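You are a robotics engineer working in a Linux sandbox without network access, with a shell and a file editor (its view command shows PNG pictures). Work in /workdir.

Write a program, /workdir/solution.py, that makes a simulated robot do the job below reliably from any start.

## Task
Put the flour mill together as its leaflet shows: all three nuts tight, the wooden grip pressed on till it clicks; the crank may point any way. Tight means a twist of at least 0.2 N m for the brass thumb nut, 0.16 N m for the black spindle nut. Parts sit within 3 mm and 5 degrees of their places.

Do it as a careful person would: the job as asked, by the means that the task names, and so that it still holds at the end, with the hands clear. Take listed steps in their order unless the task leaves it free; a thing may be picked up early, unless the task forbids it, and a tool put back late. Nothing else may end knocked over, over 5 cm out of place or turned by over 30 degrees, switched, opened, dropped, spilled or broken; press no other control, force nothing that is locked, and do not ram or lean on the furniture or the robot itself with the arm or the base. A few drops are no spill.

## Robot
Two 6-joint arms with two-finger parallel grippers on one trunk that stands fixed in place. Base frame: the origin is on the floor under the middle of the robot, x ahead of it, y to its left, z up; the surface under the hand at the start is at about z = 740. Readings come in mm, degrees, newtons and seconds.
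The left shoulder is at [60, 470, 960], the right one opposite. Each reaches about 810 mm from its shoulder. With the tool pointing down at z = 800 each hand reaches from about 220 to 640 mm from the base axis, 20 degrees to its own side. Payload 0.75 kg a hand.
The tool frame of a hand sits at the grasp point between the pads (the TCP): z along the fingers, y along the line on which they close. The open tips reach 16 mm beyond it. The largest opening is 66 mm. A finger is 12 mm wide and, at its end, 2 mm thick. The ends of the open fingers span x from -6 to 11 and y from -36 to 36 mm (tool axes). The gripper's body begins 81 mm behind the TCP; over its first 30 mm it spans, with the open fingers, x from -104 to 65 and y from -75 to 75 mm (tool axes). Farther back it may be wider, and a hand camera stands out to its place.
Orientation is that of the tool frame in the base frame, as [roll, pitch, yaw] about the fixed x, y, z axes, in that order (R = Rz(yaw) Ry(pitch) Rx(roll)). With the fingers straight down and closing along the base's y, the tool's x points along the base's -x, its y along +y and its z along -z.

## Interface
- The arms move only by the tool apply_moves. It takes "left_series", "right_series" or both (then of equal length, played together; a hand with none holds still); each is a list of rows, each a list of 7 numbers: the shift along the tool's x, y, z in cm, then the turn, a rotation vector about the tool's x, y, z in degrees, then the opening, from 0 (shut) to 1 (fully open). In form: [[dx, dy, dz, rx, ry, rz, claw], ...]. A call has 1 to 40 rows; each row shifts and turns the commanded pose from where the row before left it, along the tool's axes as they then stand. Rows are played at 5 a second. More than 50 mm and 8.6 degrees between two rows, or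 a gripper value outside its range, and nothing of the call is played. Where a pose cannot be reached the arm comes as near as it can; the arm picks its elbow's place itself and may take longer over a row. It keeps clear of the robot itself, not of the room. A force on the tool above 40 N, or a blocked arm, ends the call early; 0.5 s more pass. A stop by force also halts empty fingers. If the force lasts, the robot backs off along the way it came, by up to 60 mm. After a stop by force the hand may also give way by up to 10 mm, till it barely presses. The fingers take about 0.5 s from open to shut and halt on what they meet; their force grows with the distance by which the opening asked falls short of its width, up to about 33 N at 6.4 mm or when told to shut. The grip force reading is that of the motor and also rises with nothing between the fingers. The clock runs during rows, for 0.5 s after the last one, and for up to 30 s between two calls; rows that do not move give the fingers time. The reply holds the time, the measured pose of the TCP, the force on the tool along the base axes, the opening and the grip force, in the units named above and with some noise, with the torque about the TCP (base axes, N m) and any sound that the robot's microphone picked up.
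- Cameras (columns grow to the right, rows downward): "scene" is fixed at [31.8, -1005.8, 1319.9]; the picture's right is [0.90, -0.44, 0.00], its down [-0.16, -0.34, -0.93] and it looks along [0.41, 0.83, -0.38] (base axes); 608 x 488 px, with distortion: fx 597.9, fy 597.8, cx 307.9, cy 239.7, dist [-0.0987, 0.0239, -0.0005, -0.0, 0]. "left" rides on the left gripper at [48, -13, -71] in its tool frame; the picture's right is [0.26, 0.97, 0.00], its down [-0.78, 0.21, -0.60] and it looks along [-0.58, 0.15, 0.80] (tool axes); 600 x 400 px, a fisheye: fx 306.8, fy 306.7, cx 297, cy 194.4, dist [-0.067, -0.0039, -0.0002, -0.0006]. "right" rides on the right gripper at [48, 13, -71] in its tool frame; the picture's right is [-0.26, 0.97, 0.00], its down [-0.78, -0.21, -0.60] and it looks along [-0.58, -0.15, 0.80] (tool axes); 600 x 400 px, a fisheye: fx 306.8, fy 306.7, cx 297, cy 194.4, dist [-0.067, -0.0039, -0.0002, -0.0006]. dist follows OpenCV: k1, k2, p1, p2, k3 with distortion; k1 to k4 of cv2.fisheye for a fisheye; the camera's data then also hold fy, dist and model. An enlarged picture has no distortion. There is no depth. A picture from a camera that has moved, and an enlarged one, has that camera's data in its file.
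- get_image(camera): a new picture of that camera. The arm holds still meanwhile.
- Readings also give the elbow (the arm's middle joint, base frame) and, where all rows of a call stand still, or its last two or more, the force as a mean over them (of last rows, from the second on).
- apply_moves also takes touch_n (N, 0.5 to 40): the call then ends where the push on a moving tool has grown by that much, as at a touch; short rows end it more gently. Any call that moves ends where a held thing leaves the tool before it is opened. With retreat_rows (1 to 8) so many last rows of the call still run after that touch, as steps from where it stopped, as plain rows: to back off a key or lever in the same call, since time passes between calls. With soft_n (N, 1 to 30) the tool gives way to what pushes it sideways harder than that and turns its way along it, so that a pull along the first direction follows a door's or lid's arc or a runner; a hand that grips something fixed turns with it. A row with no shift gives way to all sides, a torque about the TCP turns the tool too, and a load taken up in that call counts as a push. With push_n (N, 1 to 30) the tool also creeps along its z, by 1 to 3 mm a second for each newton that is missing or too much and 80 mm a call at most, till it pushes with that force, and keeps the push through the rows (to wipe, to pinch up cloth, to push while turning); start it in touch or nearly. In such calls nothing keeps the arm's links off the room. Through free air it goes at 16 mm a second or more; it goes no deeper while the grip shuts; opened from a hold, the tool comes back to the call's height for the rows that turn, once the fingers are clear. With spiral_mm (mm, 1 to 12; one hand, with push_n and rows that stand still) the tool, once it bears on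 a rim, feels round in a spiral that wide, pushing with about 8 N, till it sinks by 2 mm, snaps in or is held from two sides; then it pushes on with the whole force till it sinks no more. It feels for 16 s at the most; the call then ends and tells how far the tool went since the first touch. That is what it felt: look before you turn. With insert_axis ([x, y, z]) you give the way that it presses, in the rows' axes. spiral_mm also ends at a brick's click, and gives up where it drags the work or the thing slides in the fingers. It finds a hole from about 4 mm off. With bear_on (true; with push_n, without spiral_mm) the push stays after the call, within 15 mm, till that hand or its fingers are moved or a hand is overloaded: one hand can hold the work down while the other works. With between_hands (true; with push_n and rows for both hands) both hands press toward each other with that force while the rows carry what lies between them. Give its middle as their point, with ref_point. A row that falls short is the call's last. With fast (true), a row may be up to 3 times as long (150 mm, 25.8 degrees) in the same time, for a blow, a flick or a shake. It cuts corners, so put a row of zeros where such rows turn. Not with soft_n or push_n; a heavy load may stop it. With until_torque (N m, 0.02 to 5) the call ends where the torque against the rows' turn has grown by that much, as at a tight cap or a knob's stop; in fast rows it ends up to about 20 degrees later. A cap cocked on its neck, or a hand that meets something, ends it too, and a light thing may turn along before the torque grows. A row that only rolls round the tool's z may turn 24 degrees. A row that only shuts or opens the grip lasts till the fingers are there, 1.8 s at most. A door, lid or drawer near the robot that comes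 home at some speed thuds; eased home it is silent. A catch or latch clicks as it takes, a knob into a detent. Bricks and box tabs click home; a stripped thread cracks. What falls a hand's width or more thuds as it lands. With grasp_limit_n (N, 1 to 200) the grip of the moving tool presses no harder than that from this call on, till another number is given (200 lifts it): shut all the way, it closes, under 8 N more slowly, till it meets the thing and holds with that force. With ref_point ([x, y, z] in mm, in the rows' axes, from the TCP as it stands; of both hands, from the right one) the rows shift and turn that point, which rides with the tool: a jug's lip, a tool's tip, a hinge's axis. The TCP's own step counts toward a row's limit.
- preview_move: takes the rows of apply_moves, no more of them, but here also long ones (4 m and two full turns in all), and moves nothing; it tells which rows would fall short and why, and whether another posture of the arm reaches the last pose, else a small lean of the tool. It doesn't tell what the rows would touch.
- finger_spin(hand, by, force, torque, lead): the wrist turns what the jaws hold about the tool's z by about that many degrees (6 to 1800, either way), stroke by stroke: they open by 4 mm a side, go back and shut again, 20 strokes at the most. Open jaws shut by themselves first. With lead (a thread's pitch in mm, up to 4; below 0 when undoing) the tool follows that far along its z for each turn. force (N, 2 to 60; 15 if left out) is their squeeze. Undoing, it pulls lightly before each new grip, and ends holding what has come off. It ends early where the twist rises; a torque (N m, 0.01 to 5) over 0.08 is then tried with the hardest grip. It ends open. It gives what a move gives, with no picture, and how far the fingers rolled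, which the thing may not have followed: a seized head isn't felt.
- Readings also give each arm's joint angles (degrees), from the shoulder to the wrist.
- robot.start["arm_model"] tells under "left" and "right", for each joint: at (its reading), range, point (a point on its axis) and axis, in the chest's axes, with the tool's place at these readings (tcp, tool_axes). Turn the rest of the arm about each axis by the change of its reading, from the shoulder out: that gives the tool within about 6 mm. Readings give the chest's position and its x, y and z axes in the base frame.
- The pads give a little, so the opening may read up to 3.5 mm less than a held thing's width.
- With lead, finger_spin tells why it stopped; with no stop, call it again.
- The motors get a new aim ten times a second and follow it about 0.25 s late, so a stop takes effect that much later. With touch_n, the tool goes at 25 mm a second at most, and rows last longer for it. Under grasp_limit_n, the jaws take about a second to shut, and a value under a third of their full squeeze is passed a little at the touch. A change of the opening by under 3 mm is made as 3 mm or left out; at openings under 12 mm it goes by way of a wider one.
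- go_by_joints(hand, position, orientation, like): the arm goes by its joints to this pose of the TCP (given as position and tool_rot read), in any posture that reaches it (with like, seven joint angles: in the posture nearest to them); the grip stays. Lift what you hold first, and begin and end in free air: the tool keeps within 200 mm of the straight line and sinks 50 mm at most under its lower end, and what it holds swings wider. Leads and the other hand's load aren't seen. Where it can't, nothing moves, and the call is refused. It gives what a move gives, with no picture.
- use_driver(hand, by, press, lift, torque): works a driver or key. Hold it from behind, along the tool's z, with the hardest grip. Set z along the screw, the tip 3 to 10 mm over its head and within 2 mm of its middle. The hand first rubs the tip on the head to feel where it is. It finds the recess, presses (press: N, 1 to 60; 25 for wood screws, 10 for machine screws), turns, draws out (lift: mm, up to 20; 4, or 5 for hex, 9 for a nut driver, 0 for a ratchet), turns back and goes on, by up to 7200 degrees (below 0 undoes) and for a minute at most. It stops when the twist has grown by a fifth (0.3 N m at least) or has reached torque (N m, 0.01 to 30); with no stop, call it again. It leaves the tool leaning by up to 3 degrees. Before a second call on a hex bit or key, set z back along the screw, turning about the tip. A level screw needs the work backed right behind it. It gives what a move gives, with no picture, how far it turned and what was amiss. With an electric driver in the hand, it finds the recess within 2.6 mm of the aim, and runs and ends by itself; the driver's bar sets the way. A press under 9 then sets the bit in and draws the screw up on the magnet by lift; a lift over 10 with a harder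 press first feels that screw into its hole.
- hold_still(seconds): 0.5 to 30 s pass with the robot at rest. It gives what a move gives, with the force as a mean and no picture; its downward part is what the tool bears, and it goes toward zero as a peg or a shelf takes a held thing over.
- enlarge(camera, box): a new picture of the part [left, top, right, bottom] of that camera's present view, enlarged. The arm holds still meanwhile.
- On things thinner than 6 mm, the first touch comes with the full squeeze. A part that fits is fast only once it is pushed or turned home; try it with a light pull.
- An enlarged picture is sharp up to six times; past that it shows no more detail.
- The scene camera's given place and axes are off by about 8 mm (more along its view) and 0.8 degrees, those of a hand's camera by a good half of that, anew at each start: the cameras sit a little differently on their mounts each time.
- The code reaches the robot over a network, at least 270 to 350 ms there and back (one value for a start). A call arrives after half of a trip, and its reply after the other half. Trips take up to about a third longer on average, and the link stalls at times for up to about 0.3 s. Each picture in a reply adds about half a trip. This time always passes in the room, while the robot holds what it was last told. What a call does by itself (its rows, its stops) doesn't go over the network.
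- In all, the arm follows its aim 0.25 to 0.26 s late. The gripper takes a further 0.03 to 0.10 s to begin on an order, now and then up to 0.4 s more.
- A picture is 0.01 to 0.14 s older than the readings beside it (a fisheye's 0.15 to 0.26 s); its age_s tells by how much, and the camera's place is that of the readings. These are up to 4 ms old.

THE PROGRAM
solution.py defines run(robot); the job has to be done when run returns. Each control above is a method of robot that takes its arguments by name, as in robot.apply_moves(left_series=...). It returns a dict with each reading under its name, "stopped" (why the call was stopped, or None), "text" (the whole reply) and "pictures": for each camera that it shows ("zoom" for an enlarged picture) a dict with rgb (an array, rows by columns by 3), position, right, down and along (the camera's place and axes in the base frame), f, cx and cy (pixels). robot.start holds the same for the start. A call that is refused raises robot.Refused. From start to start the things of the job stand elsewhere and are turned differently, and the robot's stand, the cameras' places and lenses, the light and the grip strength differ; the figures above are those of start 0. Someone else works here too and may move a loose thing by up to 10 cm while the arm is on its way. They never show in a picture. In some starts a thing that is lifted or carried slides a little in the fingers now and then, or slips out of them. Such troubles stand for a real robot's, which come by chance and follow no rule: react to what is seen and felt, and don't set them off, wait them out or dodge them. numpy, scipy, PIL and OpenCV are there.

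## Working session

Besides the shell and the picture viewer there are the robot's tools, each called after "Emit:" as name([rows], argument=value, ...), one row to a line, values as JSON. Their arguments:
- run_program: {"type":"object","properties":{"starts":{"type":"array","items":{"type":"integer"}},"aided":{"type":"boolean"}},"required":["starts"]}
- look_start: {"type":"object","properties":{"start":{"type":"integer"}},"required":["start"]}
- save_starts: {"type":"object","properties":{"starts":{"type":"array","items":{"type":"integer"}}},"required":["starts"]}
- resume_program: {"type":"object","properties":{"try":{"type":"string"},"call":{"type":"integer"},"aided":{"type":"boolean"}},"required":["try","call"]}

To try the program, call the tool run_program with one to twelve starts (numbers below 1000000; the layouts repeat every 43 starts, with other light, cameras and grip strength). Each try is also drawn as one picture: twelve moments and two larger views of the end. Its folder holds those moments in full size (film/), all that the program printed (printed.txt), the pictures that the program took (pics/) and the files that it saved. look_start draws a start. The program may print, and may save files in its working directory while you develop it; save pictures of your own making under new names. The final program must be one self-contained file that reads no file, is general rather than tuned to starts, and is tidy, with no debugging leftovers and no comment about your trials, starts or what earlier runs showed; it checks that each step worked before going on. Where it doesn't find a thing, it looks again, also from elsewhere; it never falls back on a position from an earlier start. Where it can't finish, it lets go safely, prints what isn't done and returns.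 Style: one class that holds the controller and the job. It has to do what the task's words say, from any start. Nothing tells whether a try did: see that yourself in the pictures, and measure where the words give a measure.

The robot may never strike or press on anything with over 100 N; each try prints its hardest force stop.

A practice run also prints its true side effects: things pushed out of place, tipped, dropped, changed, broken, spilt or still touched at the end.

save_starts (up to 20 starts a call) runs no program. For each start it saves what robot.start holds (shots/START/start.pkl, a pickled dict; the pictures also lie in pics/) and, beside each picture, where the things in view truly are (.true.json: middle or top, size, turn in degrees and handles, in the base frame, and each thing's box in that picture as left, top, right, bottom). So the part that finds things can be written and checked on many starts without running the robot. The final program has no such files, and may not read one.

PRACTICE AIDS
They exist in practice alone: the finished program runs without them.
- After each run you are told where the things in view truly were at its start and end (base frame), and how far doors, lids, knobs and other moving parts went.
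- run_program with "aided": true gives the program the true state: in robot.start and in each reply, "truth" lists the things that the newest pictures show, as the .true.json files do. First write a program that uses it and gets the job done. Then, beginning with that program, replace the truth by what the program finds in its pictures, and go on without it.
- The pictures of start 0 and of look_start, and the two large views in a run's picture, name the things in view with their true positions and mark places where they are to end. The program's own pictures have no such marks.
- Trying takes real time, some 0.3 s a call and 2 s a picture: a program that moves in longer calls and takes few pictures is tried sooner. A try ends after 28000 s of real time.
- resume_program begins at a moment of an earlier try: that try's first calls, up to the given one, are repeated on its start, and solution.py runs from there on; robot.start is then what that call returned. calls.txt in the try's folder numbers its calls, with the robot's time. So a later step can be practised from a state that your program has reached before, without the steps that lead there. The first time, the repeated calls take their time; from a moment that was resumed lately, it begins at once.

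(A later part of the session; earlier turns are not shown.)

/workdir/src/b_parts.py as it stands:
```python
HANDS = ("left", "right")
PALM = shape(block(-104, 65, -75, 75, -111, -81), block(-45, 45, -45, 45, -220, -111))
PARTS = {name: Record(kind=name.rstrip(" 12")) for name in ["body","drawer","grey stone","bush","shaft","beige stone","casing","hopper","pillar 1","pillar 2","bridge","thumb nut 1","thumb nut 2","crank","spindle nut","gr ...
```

```bash
cd /workdir && ls -la . src dev && cat build.sh && wc -l src/*
```

```text
Arm hysteresis (cmd-q, deg): shoulder -1.7..-0.25, elbow -0.75..-0.15, others +-0.12; random scatter +-0.5 mm per call, slow creep at rest. "Someone" moves things when the hand approaches (seen: crank 30 mm).
Design: error-state Kalman filter over entities (tools, cameras, parts; parent+local pose), match(view,key)=grid search+edge refine per thing; idle hand = watcher camera at the mill.
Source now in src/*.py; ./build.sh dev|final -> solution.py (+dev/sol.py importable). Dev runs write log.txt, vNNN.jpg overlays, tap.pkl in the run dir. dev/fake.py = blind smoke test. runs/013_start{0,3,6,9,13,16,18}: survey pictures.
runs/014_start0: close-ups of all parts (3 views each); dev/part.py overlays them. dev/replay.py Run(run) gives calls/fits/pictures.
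.:
total 88
drwxr-xr-x  8 agent agent  4096 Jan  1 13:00 .
drwxr-xr-x 22 root  root   4096 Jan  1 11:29 ..
-rwxr-xr-x  1 agent agent   392 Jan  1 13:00 build.sh
drwxr-xr-x  2 agent agent  4096 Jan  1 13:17 dev
drwxr-xr-x  2 agent agent  4096 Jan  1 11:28 pics
drwxr-xr-x 25 agent agent  4096 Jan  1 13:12 runs
drwxr-xr-x 28 agent agent  4096 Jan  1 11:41 shots
-rw-r--r--  1 agent agent 42945 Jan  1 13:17 solution.py
drwxr-xr-x  2 agent agent  4096 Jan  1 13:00 src
drwxr-xr-x  3 agent agent  4096 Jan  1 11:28 start0

dev:
total 128
drwxr-xr-x 2 agent agent  4096 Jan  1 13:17 .
drwxr-xr-x 8 agent agent  4096 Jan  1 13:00 ..
-rw-r--r-- 1 agent agent  2769 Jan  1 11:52 base0.py
-rw-r--r-- 1 agent agent  4556 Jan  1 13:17 dims.py
-rw-r--r-- 1 agent agent   967 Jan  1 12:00 draw.py
-rw-r--r-- 1 agent agent  3575 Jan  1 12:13 exp_arm.py
-rw-r--r-- 1 agent agent  1680 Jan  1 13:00 fake.py
-rw-r--r-- 1 agent agent  1384 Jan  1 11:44 kin.py
-rw-r--r-- 1 agent agent   893 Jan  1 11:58 load.py
-rw-r--r-- 1 agent agent   633 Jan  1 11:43 mont.py
-rw-r--r-- 1 agent agent  1455 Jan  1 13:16 part.py
-rw-r--r-- 1 agent agent  2258 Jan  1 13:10 replay.py
-rw-r--r-- 1 agent agent  3913 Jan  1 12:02 shapes.py
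-rw-r--r-- 1 agent agent 36732 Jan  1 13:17 sol.py
-rw-r--r-- 1 agent agent  1151 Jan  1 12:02 truth.py
-rw-r--r-- 1 agent agent 13746 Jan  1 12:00 vision.py
-rw-r--r-- 1 agent agent 13746 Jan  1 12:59 vision_old.py

src:
total 64
drwxr-xr-x 2 agent agent  4096 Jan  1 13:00 .
drwxr-xr-x 8 agent agent  4096 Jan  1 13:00 ..
-rw-r--r-- 1 agent agent  8130 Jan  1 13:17 a_geometry.py
-rw-r--r-- 1 agent agent   341 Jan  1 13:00 b_parts.py
-rw-r--r-- 1 agent agent  3851 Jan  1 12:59 b_shapes.py
-rw-r--r-- 1 agent agent 10818 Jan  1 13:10 c_pictures.py
-rw-r--r-- 1 agent agent  3630 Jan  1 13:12 d_arms.py
-rw-r--r-- 1 agent agent  9962 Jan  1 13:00 e_core.py
-rw-r--r-- 1 agent agent  2110 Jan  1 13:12 x_exp.py
-rw-r--r-- 1 agent agent  4103 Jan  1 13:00 z_dev.py
#!/bin/bash
# ./build.sh dev|final
cd /workdir
cat src/a_geometry.py src/b_shapes.py src/b_parts.py src/c_pictures.py src/d_arms.py src/e_core.py $(ls src/f_*.py 2>/dev/null) > dev/sol.py
if [ "$1" = final ]; then cat dev/sol.py src/y_run.py > solution.py; else cat dev/sol.py src/z_dev.py src/x_exp.py > solution.py; fi
python3 -c "import ast;ast.parse(open('/workdir/solution.py').read())"
  206 src/a_geometry.py
    5 src/b_parts.py
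   60 src/b_shapes.py
  211 src/c_pictures.py
   80 src/d_arms.py
  185 src/e_core.py
   24 src/x_exp.py
   81 src/z_dev.py
  852 total
```

```bash
cd /workdir && cat src/a_geometry.py src/b_shapes.py src/b_parts.py
```

```text
from types import SimpleNamespace as Record

import cv2
import numpy as np
from scipy.spatial import ConvexHull
from scipy.spatial.transform import Rotation

X, Y, Z = np.eye(3)
inv = np.linalg.inv
norm = np.linalg.norm


# ---------------------------------------------------------------- frames (4 x 4; mm and degrees)

def frame(shift=(0, 0, 0), turn=(0, 0, 0)):
    pose = np.eye(4)
    pose[:3, :3] = cv2.Rodrigues(np.radians(np.array(turn, float)))[0]
    pose[:3, 3] = shift
    return pose


def flat(x, y, z, yaw=0.0):
    return frame((x, y, z), (0, 0, yaw))


def nudge(pose, six):
    """The pose shifted and turned about its own origin, along the axes of its parent."""
    moved = frame(turn=six[3:]) @ pose
    moved[:3, 3] = pose[:3, 3] + six[:3]
    return moved


def nudges(pose, sixes):
    moved = np.tile(pose, (len(sixes), 1, 1))
    moved[:, :3, :3] = Rotation.from_rotvec(sixes[:, 3:], degrees=True).as_matrix() @ pose[:3, :3]
    moved[:, :3, 3] += sixes[:, :3]
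    return moved


def gap(pose, start):
    """The six numbers that nudge start to pose."""
    turn = Rotation.from_matrix(pose[:3, :3] @ start[:3, :3].T).as_rotvec(degrees=True)
    return np.r_[pose[:3, 3] - start[:3, 3], turn]


def carry(pose, points):
    return np.asarray(points, float) @ pose[:3, :3].T + pose[:3, 3]


def heading(pose):
    return np.degrees(np.arctan2(pose[1, 0], pose[0, 0]))


def lean(pose):
    return np.degrees(np.arccos(np.clip(pose[2, 2], -1, 1)))


def bearing(vector):
    return np.degrees(np.arctan2(vector[1], vector[0]))


def pointing(position, yaw, tilt=0.0):
    """A tool pose with the fingers down, tipped forward by tilt; the camera trails and looks toward yaw."""
    return flat(*position, yaw) @ frame(turn=(0, 180 - tilt, 0))


def lever(axes, origin):
    """Takes a nudge along these axes and about this origin to a twist about the base's origin."""
    return np.block([[axes, np.radians(np.cross(origin, axes.T).T)], [np.zeros((3, 3)), axes]])


def wrap(angle, period=360.0):
    return (angle + period / 2) % period - period / 2


# ---------------------------------------------------------------- shapes: edges to match, solids that hide

def shape(*pieces, lines=(), walls=(), solids=()):
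    """Joins pieces; lines are (points, tangents), walls are cone sides that show as silhouettes."""
    return Record(lines=[*lines, *(k for p in pieces for k in p.lines)],
                  walls=[*walls, *(k for p in pieces for k in p.walls)],
                  solids=[*solids, *(k for p in pieces for k in p.solids)])


def path(corners, closed=False):
    corners = np.array(corners, float)
    ends = np.roll(corners, -1, 0) if closed else corners[1:]
    lines = []
    for a, b in zip(corners, ends):
        count = max(int(norm(b - a) / 0.5), 1)
        along = (np.arange(count)[:, None] + 0.5) / count
        lines.append((a + along * (b - a), np.tile((b - a) / norm(b - a), (count, 1))))
    return shape(lines=lines)


def circle(radius, z, at=(0, 0), span=(0, 360)):
    angle = np.radians(np.arange(*span, np.degrees(0.5 / radius)))
    cos, sin = np.cos(angle), np.sin(angle)
    return shape(lines=[(np.c_[at[0] + radius * cos, at[1] + radius * sin, 0 * cos + z], np.c_[-sin, cos, 0 * cos])])


def hull(points):
    return shape(solids=[Record(planes=np.unique(ConvexHull(np.array(points, float)).equations.round(5), axis=0))])


def level(outline, z):
    return [(x, y, z) for x, y in outline]


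def prism(outline, low, high):
    return shape(path(level(outline, low), True), path(level(outline, high), True),
                 *(path([(x, y, low), (x, y, high)]) for x, y in outline),
                 hull(level(outline, low) + level(outline, high)))


def oblong(x0, x1, y0, y1):
    return [(x0, y0), (x1, y0), (x1, y1), (x0, y1)]


def block(x0, x1, y0, y1, z0, z1):
    return hull(level(oblong(x0, x1, y0, y1), z0) + level(oblong(x0, x1, y0, y1), z1))


def rounded(corners, radii):
    """A convex outline, given anticlockwise, with its corners rounded."""
    corners, points = np.array(corners, float), []
    for before, corner, after, radius in zip(np.roll(corners, 1, 0), corners, np.roll(corners, -1, 0), radii):
        back, on = (before - corner) / norm(before - corner), (after - corner) / norm(after - corner)
        centre = corner + radius * (back + on) / np.sqrt(1 - (back @ on) ** 2)
        first = np.radians(bearing(-back) - 90)
        points += [centre + radius * np.array([np.cos(a), np.sin(a)])
                   for a in np.linspace(first, first + np.arccos(-back @ on), 7)]
    return points


def hexagon(flats):
    return [(flats / 3 ** 0.5 * np.cos(a), flats / 3 ** 0.5 * np.sin(a)) for a in np.arange(6) * np.pi / 3]


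def turned(outer, bore=None, rings=(), at=(0, 0)):
    """A body of revolution from (radius, height) lists; rings are the circles that show as edges."""
    outer = np.array(outer, float)
    bore = np.array(bore or [(0, outer[0, 1]), (0, outer[-1, 1])], float)
    walls = [(*at, *a, *b) for a, b in zip(outer, outer[1:]) if b[1] - a[1] > 3]
    return shape(*(circle(r, z, at) for r, z in rings), walls=walls,
                 solids=[Record(planes=None, at=np.array(at, float), outer=outer, bore=bore)])


def outline(model, eye):
    """Points and tangents of the model's edges and silhouettes, for an eye in the model's frame."""
    lines = list(model.lines)
    for x, y, r0, z0, r1, z1 in model.walls:
        away = np.hypot(eye[0] - x, eye[1] - y)
        cos = (r0 + (r1 - r0) / (z1 - z0) * (eye[2] - z0)) / max(away, 1e-6)
        for side in (-1, 1) if abs(cos) < 1 else ():
            angle = np.arctan2(eye[1] - y, eye[0] - x) + side * np.arccos(cos)
            lines += path([(x + r * np.cos(angle), y + r * np.sin(angle), z) for r, z in ((r0, z0), (r1, z1))]).lines
    return np.vstack([k[0] for k in lines]), np.vstack([k[1] for k in lines])


def hidden(model, points, eye, margin):
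    """Which points the model, grown by margin, hides from the eye (all in the model's frame)."""
    ray = eye - points
    mask = np.zeros(len(points), bool)
    for solid in model.solids:
        planes = solid.planes
        if planes is None:
            (x, y), r = solid.at, solid.outer[:, 0].max()
            planes = np.array([[1, 0, 0, -x - r], [-1, 0, 0, x - r], [0, 1, 0, -y - r], [0, -1, 0, y - r],
                               [0, 0, 1, -solid.outer[-1, 1]], [0, 0, -1, solid.outer[0, 1]]])
        rate = ray @ planes[:, :3].T
        rate[np.abs(rate) < 1e-9] = 1e-9
        cut = (margin - points @ planes[:, :3].T - planes[:, 3]) / rate
        enter = np.where(rate < 0, cut, 0).max(1).clip(0)
        leave = np.where(rate > 0, cut, 1).min(1).clip(None, 1)
        met = np.flatnonzero(enter < leave)
        if solid.planes is None and len(met):
            steps = enter[met, None] + (leave - enter)[met, None] * np.linspace(0, 1, 24)
            probe = points[met, None] + steps[..., None] * ray[met, None]
            radius = norm(probe[..., :2] - solid.at, axis=-1)
            bore = np.interp(probe[..., 2], solid.bore[:, 1], solid.bore[:, 0])
            beyond = radius > np.interp(probe[..., 2], solid.outer[:, 1], solid.outer[:, 0]) + margin
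            met = met[~beyond.all(1) & ~((radius < bore - margin) & (bore > 0)).all(1)]
        mask[met] = True
    return mask


def distance(model, points):
    """A lower bound on how far each point lies outside the model's solids (below 0 inside)."""
    least = np.full(len(points), np.inf)
    for solid in model.solids:
        if solid.planes is None:
            radius, z = norm(points[:, :2] - solid.at, axis=1), points[:, 2]
            away = np.max([radius - np.interp(z, solid.outer[:, 1], solid.outer[:, 0]),
                           z - solid.outer[-1, 1], solid.outer[0, 1] - z], 0)
        else:
            away = (points @ solid.planes[:, :3].T + solid.planes[:, 3]).max(1)
        least = np.minimum(least, away)
    return least


def skeleton(model):
    """Points a few millimetres apart on the model's edges and sides."""
    return np.vstack([outline(model, 1e4 * eye)[0][::6] for eye in (X, Y)])


def fingers(width):
    """Both fingers in the tool's frame."""
    pieces = []
    for side in (-1, 1):
        def spots(*points):
            return [(x + 2.8, side * (width / 2 + y), z) for x, y, z in points]
        pieces += [path(spots((5, -0.1, 16), (-5, -0.1, 16), (-23.7, 5.1, -34))),
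                   path(spots((5, 1.1, 16), (13.2, 22.5, -29))),
                   hull(spots((5, 0.4, 16), (-5, 0.4, 16), (5, 1, 16), (-5, 1, 16), (-36, 9, -68), (-36, 36, -68),
                              (19, 36, -60), (20, 7, -50), (20, 7, -68))),
                   hull(spots((19, 7, -48), (19, 40, -48), (30, 7, -53), (30, 40, -53), (33, 7, -68), (33, 40, -68),
                              (19, 7, -68), (19, 40, -68)))]
    return shape(*pieces)


def rod(radius, y, top):
    return turned([(radius, 56), (radius, top - 1.5), (radius - 1, top)], rings=[(radius - 1, top), (radius, 56)], at=(0, y))


def nut(radius, collar, shoulder, height, bore):
    return turned([(collar, 0), (collar, shoulder - 0.01), (radius, shoulder), (radius, height - 1), (radius - 1, height)],
                  [(bore, 0), (bore, height)], [(radius, shoulder), (radius, height - 1), (radius - 1, height), (bore, height)])


SHAPES = {
    "body": shape(
        path(level(oblong(-68, 68, -80, 80), 55.6), True), path(level(oblong(-68, 68, -80, 80), 4.4), True),
        path([(-67, -30, 12), (-67, -30, 44), (-67, 30, 44), (-67, 30, 12)], True),
        *(path([(x, y, 12), (x, y, 44)]) for x, y in oblong(-67, 67, -79, 79)),
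        block(-67, 67, -79, 79, 4, 55.5), rod(4, 0, 190), rod(3, 64, 158), rod(3, -64, 158)),
    "board": prism(oblong(-145, 145, -115, 115), 0.5, 9.5),
    "drawer": shape(
        prism(oblong(-45, -38, -34, 34), 0, 35), prism(oblong(-68, -45, -9, 9), 8, 26),
        path([(-38, -28, 29), (68, -28, 29), (68, 28, 29), (-38, 28, 29)]),
        path([(-38, -25, 29), (65, -25, 29), (65, 25, 29), (-38, 25, 29)]),
        path([(-38, -28, 0), (68, -28, 0), (68, 28, 0), (-38, 28, 0)]),
        *(path([(68, y, 0), (68, y, 29)]) for y in (-28, 28)),
        block(-38, 68, -28, -25, 0, 29), block(-38, 68, 25, 28, 0, 29), block(65, 68, -28, 28, 0, 29),
        block(-38, 68, -28, 28, 0, 3)),
    "grey stone": turned([(28, 0), (28, 18)], [(4.5, 0), (4.5, 18)], [(28, 0.5), (28, 17.5), (4.5, 17)]),
    "bush": turned([(9, 0), (9, 8.3), (8.3, 9)], [(4.5, 0), (4.5, 9)], [(9, 0.7), (9, 8.3), (8.3, 9), (5.5, 9), (4.5, 8)]),
    "shaft": shape(prism(hexagon(20), 0, 14), prism(hexagon(13), 83, 96),
                   turned([(9, 14), (9, 82), (8, 83)], rings=[(9, 82), (9, 14), (4.5, 96)])),
    "beige stone": shape(turned([(28, 0), (28, 20)], [(11, 0), (11, 20)], [(28, 0.5), (28, 19.5)]),
                         path(level(hexagon(21), 20), True)),
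    "casing": turned([(40, 0), (40, 41), (39, 42)], [(29, 0), (29, 40), (31, 42)], [(40, 0), (40, 41), (31, 42), (29, 40)]),
    "hopper": turned([(36, 0), (36, 12), (51, 29), (51, 41)], [(20, 0), (20, 8), (49.5, 29), (49.5, 41)],
                     [(51, 41), (49.5, 41), (51, 29), (49.5, 29)]),
    "pillar": turned([(9, 0), (9, 81), (8, 82)], [(3.5, 0), (3.5, 82)], [(9, 0.5), (9, 81), (3.5, 81)]),
    "bridge": shape(prism(oblong(-15, 15, -78, 78), 0, 8), circle(10, 8), circle(3.9, 8, (0, 64)), circle(3.9, 8, (0, -64))),
    "crank": shape(path(level(hexagon(14), 12), True),
                   *(path([(s * 11, 10, z), (s * 11, -76, z)]) for s in (-1, 1) for z in (0, 12)),
                   *(circle(11, z, (0, -76), (180, 360)) for z in (0, 12)),
                   block(-11, 11, -80, 10, 0, 12), turned([(3.6, 12), (3.6, 30)], rings=[(3.2, 30)], at=(0, -76))),
    "thumb nut": nut(13, 7, 4, 14, 3.6),
    "spindle nut": nut(17, 9, 5, 17, 4.6),
    "grip": turned([(10, 0), (10, 21.9), (13, 22), (13, 35), (9, 39), (3, 40)], rings=[(10, 0), (13, 23), (13, 35)]),
}


HANDS = ("left", "right")
PALM = shape(block(-104, 65, -75, 75, -111, -81), block(-45, 45, -45, 45, -220, -111))
PARTS = {name: Record(kind=name.rstrip(" 12")) for name in ["body","drawer","grey stone","bush","shaft","beige stone","casing","hopper","pillar 1","pillar 2","bridge","thumb nut 1","thumb nut 2","crank","spindle nut","grip"]}
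```

```bash
cd /workdir && cat src/c_pictures.py src/d_arms.py
```

```text
# ---------------------------------------------------------------- pictures

def camera_pose(picture):
    pose = np.eye(4)
    pose[:3, :3] = Rotation.from_matrix(np.c_[picture["right"], picture["down"], picture["along"]]).as_matrix()
    pose[:3, 3] = picture["position"]
    return pose


def make_view(picture, camera):
    return Record(camera=camera, rgb=np.asarray(picture["rgb"], np.float32), blurred={}, grains={},
                  f=np.array([picture["f"], picture.get("fy", picture["f"])], np.float32),
                  centre=np.array([picture["cx"], picture["cy"]], np.float32),
                  model=picture.get("model"), dist=np.array(picture.get("dist", ()), np.float32))


def project(view, points):
    """Pixels of points given in the camera's frame."""
    x, y, z = points[..., 0], points[..., 1], points[..., 2]
    if view.model == "fisheye":
        off = np.hypot(x, y) + 1e-6
        angle = np.arctan2(off, z)
        scale = angle / off * (1 + angle ** 2 * np.polyval(view.dist[::-1], angle ** 2))
    else:
        scale = 1 / np.maximum(z, 1e-2)
        if view.model:
            square = np.minimum((x * x + y * y) * scale * scale, 1)
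            scale = scale * (1 + square * (view.dist[0] + square * view.dist[1]))
    return points[..., :2] * scale[..., None] * view.f + view.centre


def inside(view, pixels, border):
    height, width = view.rgb.shape[:2]
    u, v = pixels[..., 0], pixels[..., 1]
    within = (u > border) & (v > border) & (u < width - 1 - border) & (v < height - 1 - border)
    if view.model == "fisheye":
        within &= np.hypot(u - view.centre[0], v - view.centre[1]) < 0.95 * view.f[0]
    return within


def read(image, pixels):
    pixels = pixels.astype(np.float32).reshape(len(pixels), -1, 2)
    return cv2.remap(image, pixels, None, cv2.INTER_LINEAR, borderMode=cv2.BORDER_REPLICATE)


def normals(view, pose, points, tangents):
    pixels = project(view, carry(pose, points))
    along = project(view, carry(pose, points + 0.5 * tangents)) - pixels
    step = norm(along, axis=-1)
    return pixels, along[..., ::-1] * [1, -1] / (step[..., None] + 1e-9), step


def visible(view, model, pose, others, spacing=4.0):
    """Edge samples in plain sight; others are (shape, pose, margin), all poses in the camera's frame."""
    points, tangents = outline(model, inv(pose)[:3, 3])
    pixels, _, step = normals(view, pose, points, tangents)
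    step = np.where(inside(view, pixels, 4) & (carry(pose, points)[:, 2] > 5), np.minimum(step, spacing), 0)
    keep = np.diff(np.floor(np.cumsum(step) / spacing), prepend=0) > 0
    points, tangents = points[keep], tangents[keep]
    for other, place, margin in [(model, pose, -0.3), *others]:
        into = inv(place)
        keep = ~hidden(other, carry(into @ pose, points), into[:3, 3], margin)
        points, tangents = points[keep], tangents[keep]
    return points, tangents


def blurred(view, blur):
    if blur not in view.blurred:
        view.blurred[blur] = cv2.GaussianBlur(view.rgb, (0, 0), blur)
    return view.blurred[blur]


def grain(view, blur):
    """Edge directions as (cos, sin) of the double angle, near unit length on any clear edge."""
    if blur not in view.grains:
        image = np.log(blurred(view, blur) + 25)
        dx, dy = (cv2.Sobel(image, -1, *order, scale=blur / 8) for order in ((1, 0), (0, 1)))
        xx, yy, xy = (dx * dx).sum(-1), (dy * dy).sum(-1), (dx * dy).sum(-1)
        view.grains[blur] = np.dstack([xx - yy, 2 * xy]) / (xx + yy + 0.035 ** 2)[..., None]
    return view.grains[blur]


def agreement(view, poses, points, tangents, blur):
    """For each of many poses, how well the picture's edges run along the samples (1 at best)."""
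    field, scores = grain(view, blur), []
    points, ahead = points.astype(np.float32), (points + tangents).astype(np.float32)
    for first in range(0, len(poses), 1000):
        batch = np.asarray(poses[first:first + 1000], np.float32)
        turn, shift = batch[:, :3, :3].transpose(0, 2, 1), batch[:, None, :3, 3]
        pixels = project(view, points @ turn + shift)
        along = project(view, ahead @ turn + shift) - pixels
        seen = read(field, pixels)
        u, v = along[..., 0], along[..., 1]
        score = (seen[..., 0] * (v * v - u * u) - 2 * seen[..., 1] * u * v) / (u * u + v * v + 1e-9)
        scores.append((score * inside(view, pixels, 1)).mean(1))
    return np.concatenate(scores)


def nearest_edges(view, pixels, normal, reach):
    """Offsets along the normals to the likeliest edge within reach, and how clear each is (0 to 1)."""
    blur = max(1, round(reach / 5))
    across = np.arange(-reach - blur, reach + blur + 0.01, blur / 2)
    grid = (pixels[:, None, None] + across[:, None, None] * normal[:, None, None]
            + np.arange(-3, 4, 1.5)[:, None] * (normal[:, ::-1] * [1, -1])[:, None, None])
    profile = read(blurred(view, blur), grid).reshape(len(pixels), len(across), -1, 3).mean(2)
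    slope = norm(profile[:, 2:] - profile[:, :-2], axis=-1)
    clear = slope / (slope + 1.5 + 0.02 * profile[:, 1:-1].mean(-1))
    peak = (slope[:, 1:-1] >= slope[:, :-2]) & (slope[:, 1:-1] > slope[:, 2:])
    merit = peak * clear[:, 1:-1] ** 2 * np.exp(-0.5 * (across[2:-2] / reach * 1.2) ** 2)
    row, best = np.arange(len(pixels)), merit.argmax(1) + 1
    before, top, after = slope[row, best - 1], slope[row, best], slope[row, best + 1]
    between = (0.5 * (before - after) / (before - 2 * top + after - 1e-9)).clip(-1, 1)
    return across[best + 1] + between * blur / 2, np.where(merit.max(1) > 0, clear[row, best], 0)


def slopes(view, pose, points, tangents):
    """The samples' pixels and normals, and how far a nudge of the pose moves each along its normal."""
    pixels, normal, _ = normals(view, pose, points, tangents)
    spots = carry(pose, points)
    pull = np.array([((project(view, spots + 0.1 * axis) - pixels) * normal).sum(-1) for axis in np.eye(3)]).T / 0.1
    return pixels, normal, np.c_[pull, np.radians(np.cross(spots - pose[:3, 3], pull))]


def peaks(scores, places, count, apart):
    """Indices of the best scores whose places lie some way apart."""
    order, found = np.argsort(-scores)[:3000], []
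    while len(order) and len(found) < count:
        found.append(order[0])
        order = order[norm(places[order] - places[order[0]], axis=1) > apart]
    return found


def align(view, model, pose, others, covariance):
    """Fits a shape to the picture's edges, round a pose in the camera's frame whose nudge has this covariance.

    The nudge is basis @ unknowns, where the unknowns had unit variance and now have the covariance given back.
    """
    points, tangents = visible(view, model, pose, others)
    if len(points) < 12:
        return None
    basis = np.linalg.cholesky(covariance + np.diag([0.03] * 3 + [0.01] * 3) ** 2)
    effects = slopes(view, pose, points, tangents)[2] @ basis
    powers, axes = np.linalg.eigh(effects.T @ effects / len(points))
    basis, spans = basis @ axes, np.sqrt(np.maximum(powers, 1e-9))
    for blur in (1.5, 2, 3, 4, 6, 8, 12):
        halves = np.floor(3 * spans / blur + 0.3)
        if np.prod(2 * halves + 1) < 4000:
            break
    grid = np.stack(np.meshgrid(*(np.arange(-half, half + 1) for half in halves)), -1).reshape(-1, 6) * blur / spans
    grid = grid[norm(grid, axis=1) < 4]
    few = slice(None, None, len(points) // 100 + 1)
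    scores = agreement(view, nudges(pose, grid @ basis.T), points[few], tangents[few], blur) - 0.006 * (grid ** 2).sum(1)
    fits = [refine(view, model, pose, others, basis, grid[k], 2 * blur) for k in peaks(scores, grid * spans, 3, 2.2 * blur)]
    return max(fits, key=lambda fit: fit.score - 0.006 * fit.unknowns @ fit.unknowns)


def refine(view, model, pose, others, basis, unknowns, reach):
    scale = view.f[0] / norm(pose[:3, 3])
    finest, noise = max(2.0, 0.55 * scale), np.hypot(0.5, 0.12 * scale)
    for number, reach in enumerate(np.geomspace(max(reach, 1.5 * finest), finest, 5)):
        placed = nudge(pose, basis @ unknowns)
        if number in (0, 3):
            points, tangents = visible(view, model, placed, others)
        if len(points) < 12:
            return Record(score=0.0, count=0, unknowns=unknowns, basis=basis, covariance=np.eye(6), pose=placed)
        pixels, normal, rows = slopes(view, placed, points, tangents)
        offsets, clear = nearest_edges(view, pixels, normal, reach)
        rows, change = rows @ basis, np.zeros(6)
        for width in np.array([0.7, 0.5, 0.4, 0.4]) * reach:
            weights = (clear / noise / (1 + ((offsets - rows @ change) / width) ** 2)) ** 2 / max(1, len(points) / 80)
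            information = np.eye(6) + rows.T @ (weights[:, None] * rows)
            change = np.linalg.solve(information, rows.T @ (weights * offsets) - unknowns)
        unknowns = unknowns + change
    placed = nudge(pose, basis @ unknowns)
    score = agreement(view, [placed], points, tangents, 1.5 if scale < 4 else 2)[0]
    return Record(score=score, count=len(points), unknowns=unknowns, basis=basis, covariance=inv(information), pose=placed)


def sweep(view, model, period, camera, level, allowed, count=6):
    """Likely poses of a shape that stands on a level, anywhere in an enlarged picture that allowed(spots) permits."""
    eye, into, bones = camera[:3, 3], inv(camera), skeleton(model)
    height, width = view.rgb.shape[:2]

    def ground(pixels):
        rays = np.c_[(pixels - view.centre) / view.f, np.ones(len(pixels))] @ camera[:3, :3].T
        return eye + rays * ((level - eye[2]) / np.minimum(rays[:, 2], -0.05))[:, None]

    middle = ground(np.array([[width / 2, height / 2]]))[0]
    radius = norm(bones[:, :2], axis=1).max() * view.f[0] / norm(middle - eye)
    blur = min((2, 3, 4, 6, 8, 12), key=lambda size: abs(np.log(size * 12 / radius)))
    spots = ground(np.mgrid[0:width:1.3 * blur, 0:height:1.3 * blur].reshape(2, -1).T)
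    spots = spots[allowed(spots)]
    if not len(spots):
        return []
    azimuths, poses, scores = bearing((spots - eye).T), [], []
    for turn in np.arange(0, period or 1, np.degrees(1.5 * blur / radius)):
        points, tangents = visible(view, model, into @ flat(*middle, bearing(middle - eye) + turn), [])
        if len(points):
            few = slice(None, None, len(points) // 70 + 1)
            batch = nudges(np.eye(4), np.c_[spots, 0 * spots[:, :2], azimuths + turn])
            score = agreement(view, into @ batch, points[few], tangents[few], blur)
            best = np.argsort(-score)[:200]
            poses.append(batch[best])
            scores.append(score[best])
    if not poses:
        return []
    poses = np.concatenate(poses)
    places = np.c_[poses[:, :2, 3], poses[:, :2, 0] * (12 if period > 90 else 0)]
    return poses[peaks(np.concatenate(scores), places, count, 10)]


# ---------------------------------------------------------------- the arms' kinematics

MOTORS = [0, 1, 3, 4, 5, 6]
SAG = np.array([0, -1.05, -0.45, 0, 0, 0])          # aim less angle of a joint in the middle of its play
PLAY = np.array([0.1, 0.72, 0.3, 0.12, 0.15, 0.15])  # friction holds a joint this far to either side
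REACH = 594                                          # from the shoulder to the wrist
WRIST = 200                                          # from the wrist to the TCP
FLAWS = np.array([1, 1, 1, 2.5, 2.5, 2.5, 4, 4, 3, 1, 2, 10, 10] + [0.6] * 3 + [0.12] * 3)
DRIFT = slice(13, 19)


def reading(reply, hand):
    pose = frame(reply[hand + "_position"])
    pose[:3, :3] = Rotation.from_euler("xyz", reply[hand + "_tool_rot"], degrees=True).as_matrix()
    return pose


def make_arm(start, hand):
    model, chest, tool = start["arm_model"][hand], frame(start["chest position"]), np.eye(4)
    chest[:3, :3] = np.transpose(start["chest axes"])
    tool[:3, :3], tool[:3, 3] = Rotation.from_matrix(np.transpose(model["tool_axes"])).as_matrix(), model["tcp"]
    axes = np.array(model["axis"])[MOTORS] @ chest[:3, :3].T
    pivots, rest = carry(chest, np.array(model["point"])[MOTORS]), np.array(model["at"])[MOTORS]
    return Record(rest=rest, pivots=pivots, axes=axes / norm(axes, axis=1)[:, None], tool=chest @ tool,
                  shoulder=pivots[1], mount=inv(reading(start, hand)) @ camera_pose(start["pictures"][hand]),
                  joints=rest, read=reading(start, hand), slack=np.zeros(6), strain=np.zeros(6),
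                  flaws=np.zeros(len(FLAWS)), opening=66.0, width=66.0, held=None)


def forward(arm, joints):
    """The tool's pose as the motors read it, and how each of the arm's flaws nudges it.

    The flaws are the joints' offsets (so the first six columns are the Jacobian), a shift of the arm's foot,
    the give of four joints under weight, and a drift that stands for the rest.
    """
    pose, pivots, axes = np.eye(4), [], []
    for pivot, axis, angle in zip(arm.pivots, arm.axes, joints - arm.rest):
        pivots.append(carry(pose, pivot))
        axes.append(pose[:3, :3] @ axis)
        turn = frame(turn=axis * angle)
        turn[:3, 3] = pivot - turn[:3, :3] @ pivot
        pose = pose @ turn
    pose, pivots, axes = pose @ arm.tool, np.array(pivots), np.array(axes)
    jacobian = np.vstack([np.radians(np.cross(axes, pose[:3, 3] - pivots)).T, axes.T])
    loads = np.cross(axes, carry(pose, -0.6 * WRIST * Z) - pivots)[:, 2] / 1000
    return pose, np.c_[jacobian, np.eye(6, 3), (jacobian * loads)[:, 1:5], np.eye(6)]


def inverse(arm, goal, joints, flaws):
    for _ in range(20):
        pose, effects = forward(arm, joints)
        step = np.linalg.lstsq(effects[:, :6], gap(goal, nudge(pose, effects @ flaws)), rcond=1e-3)[0]
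        joints = joints + step * min(1, 15 / (abs(step).max() + 1e-9))
        if abs(step).max() < 0.005:
            break
    return joints


def overreach(arm, pose):
    """How far the wrist lies beyond the arm's reach, measured level."""
    offset = carry(pose, -WRIST * Z) - arm.shoulder
    return norm(offset[:2]) - np.sqrt(max(REACH ** 2 - offset[2] ** 2, 0))


def outward(arm, pose):
    return bearing(pose[:3, 3] - arm.shoulder)


def facing(pose):
    """The yaw of a tool pose, as pointing takes it."""
    return bearing(pose[:3, 1]) - 90


def viewpoint(arm, target, yaw, tilt, away):
    """The tool pose from which the hand's camera looks straight at a target that far away."""
    pose = pointing((0, 0, 0), yaw, tilt)
    pose[:3, 3] = target - carry(pose @ arm.mount, away * Z)
    return pose
```

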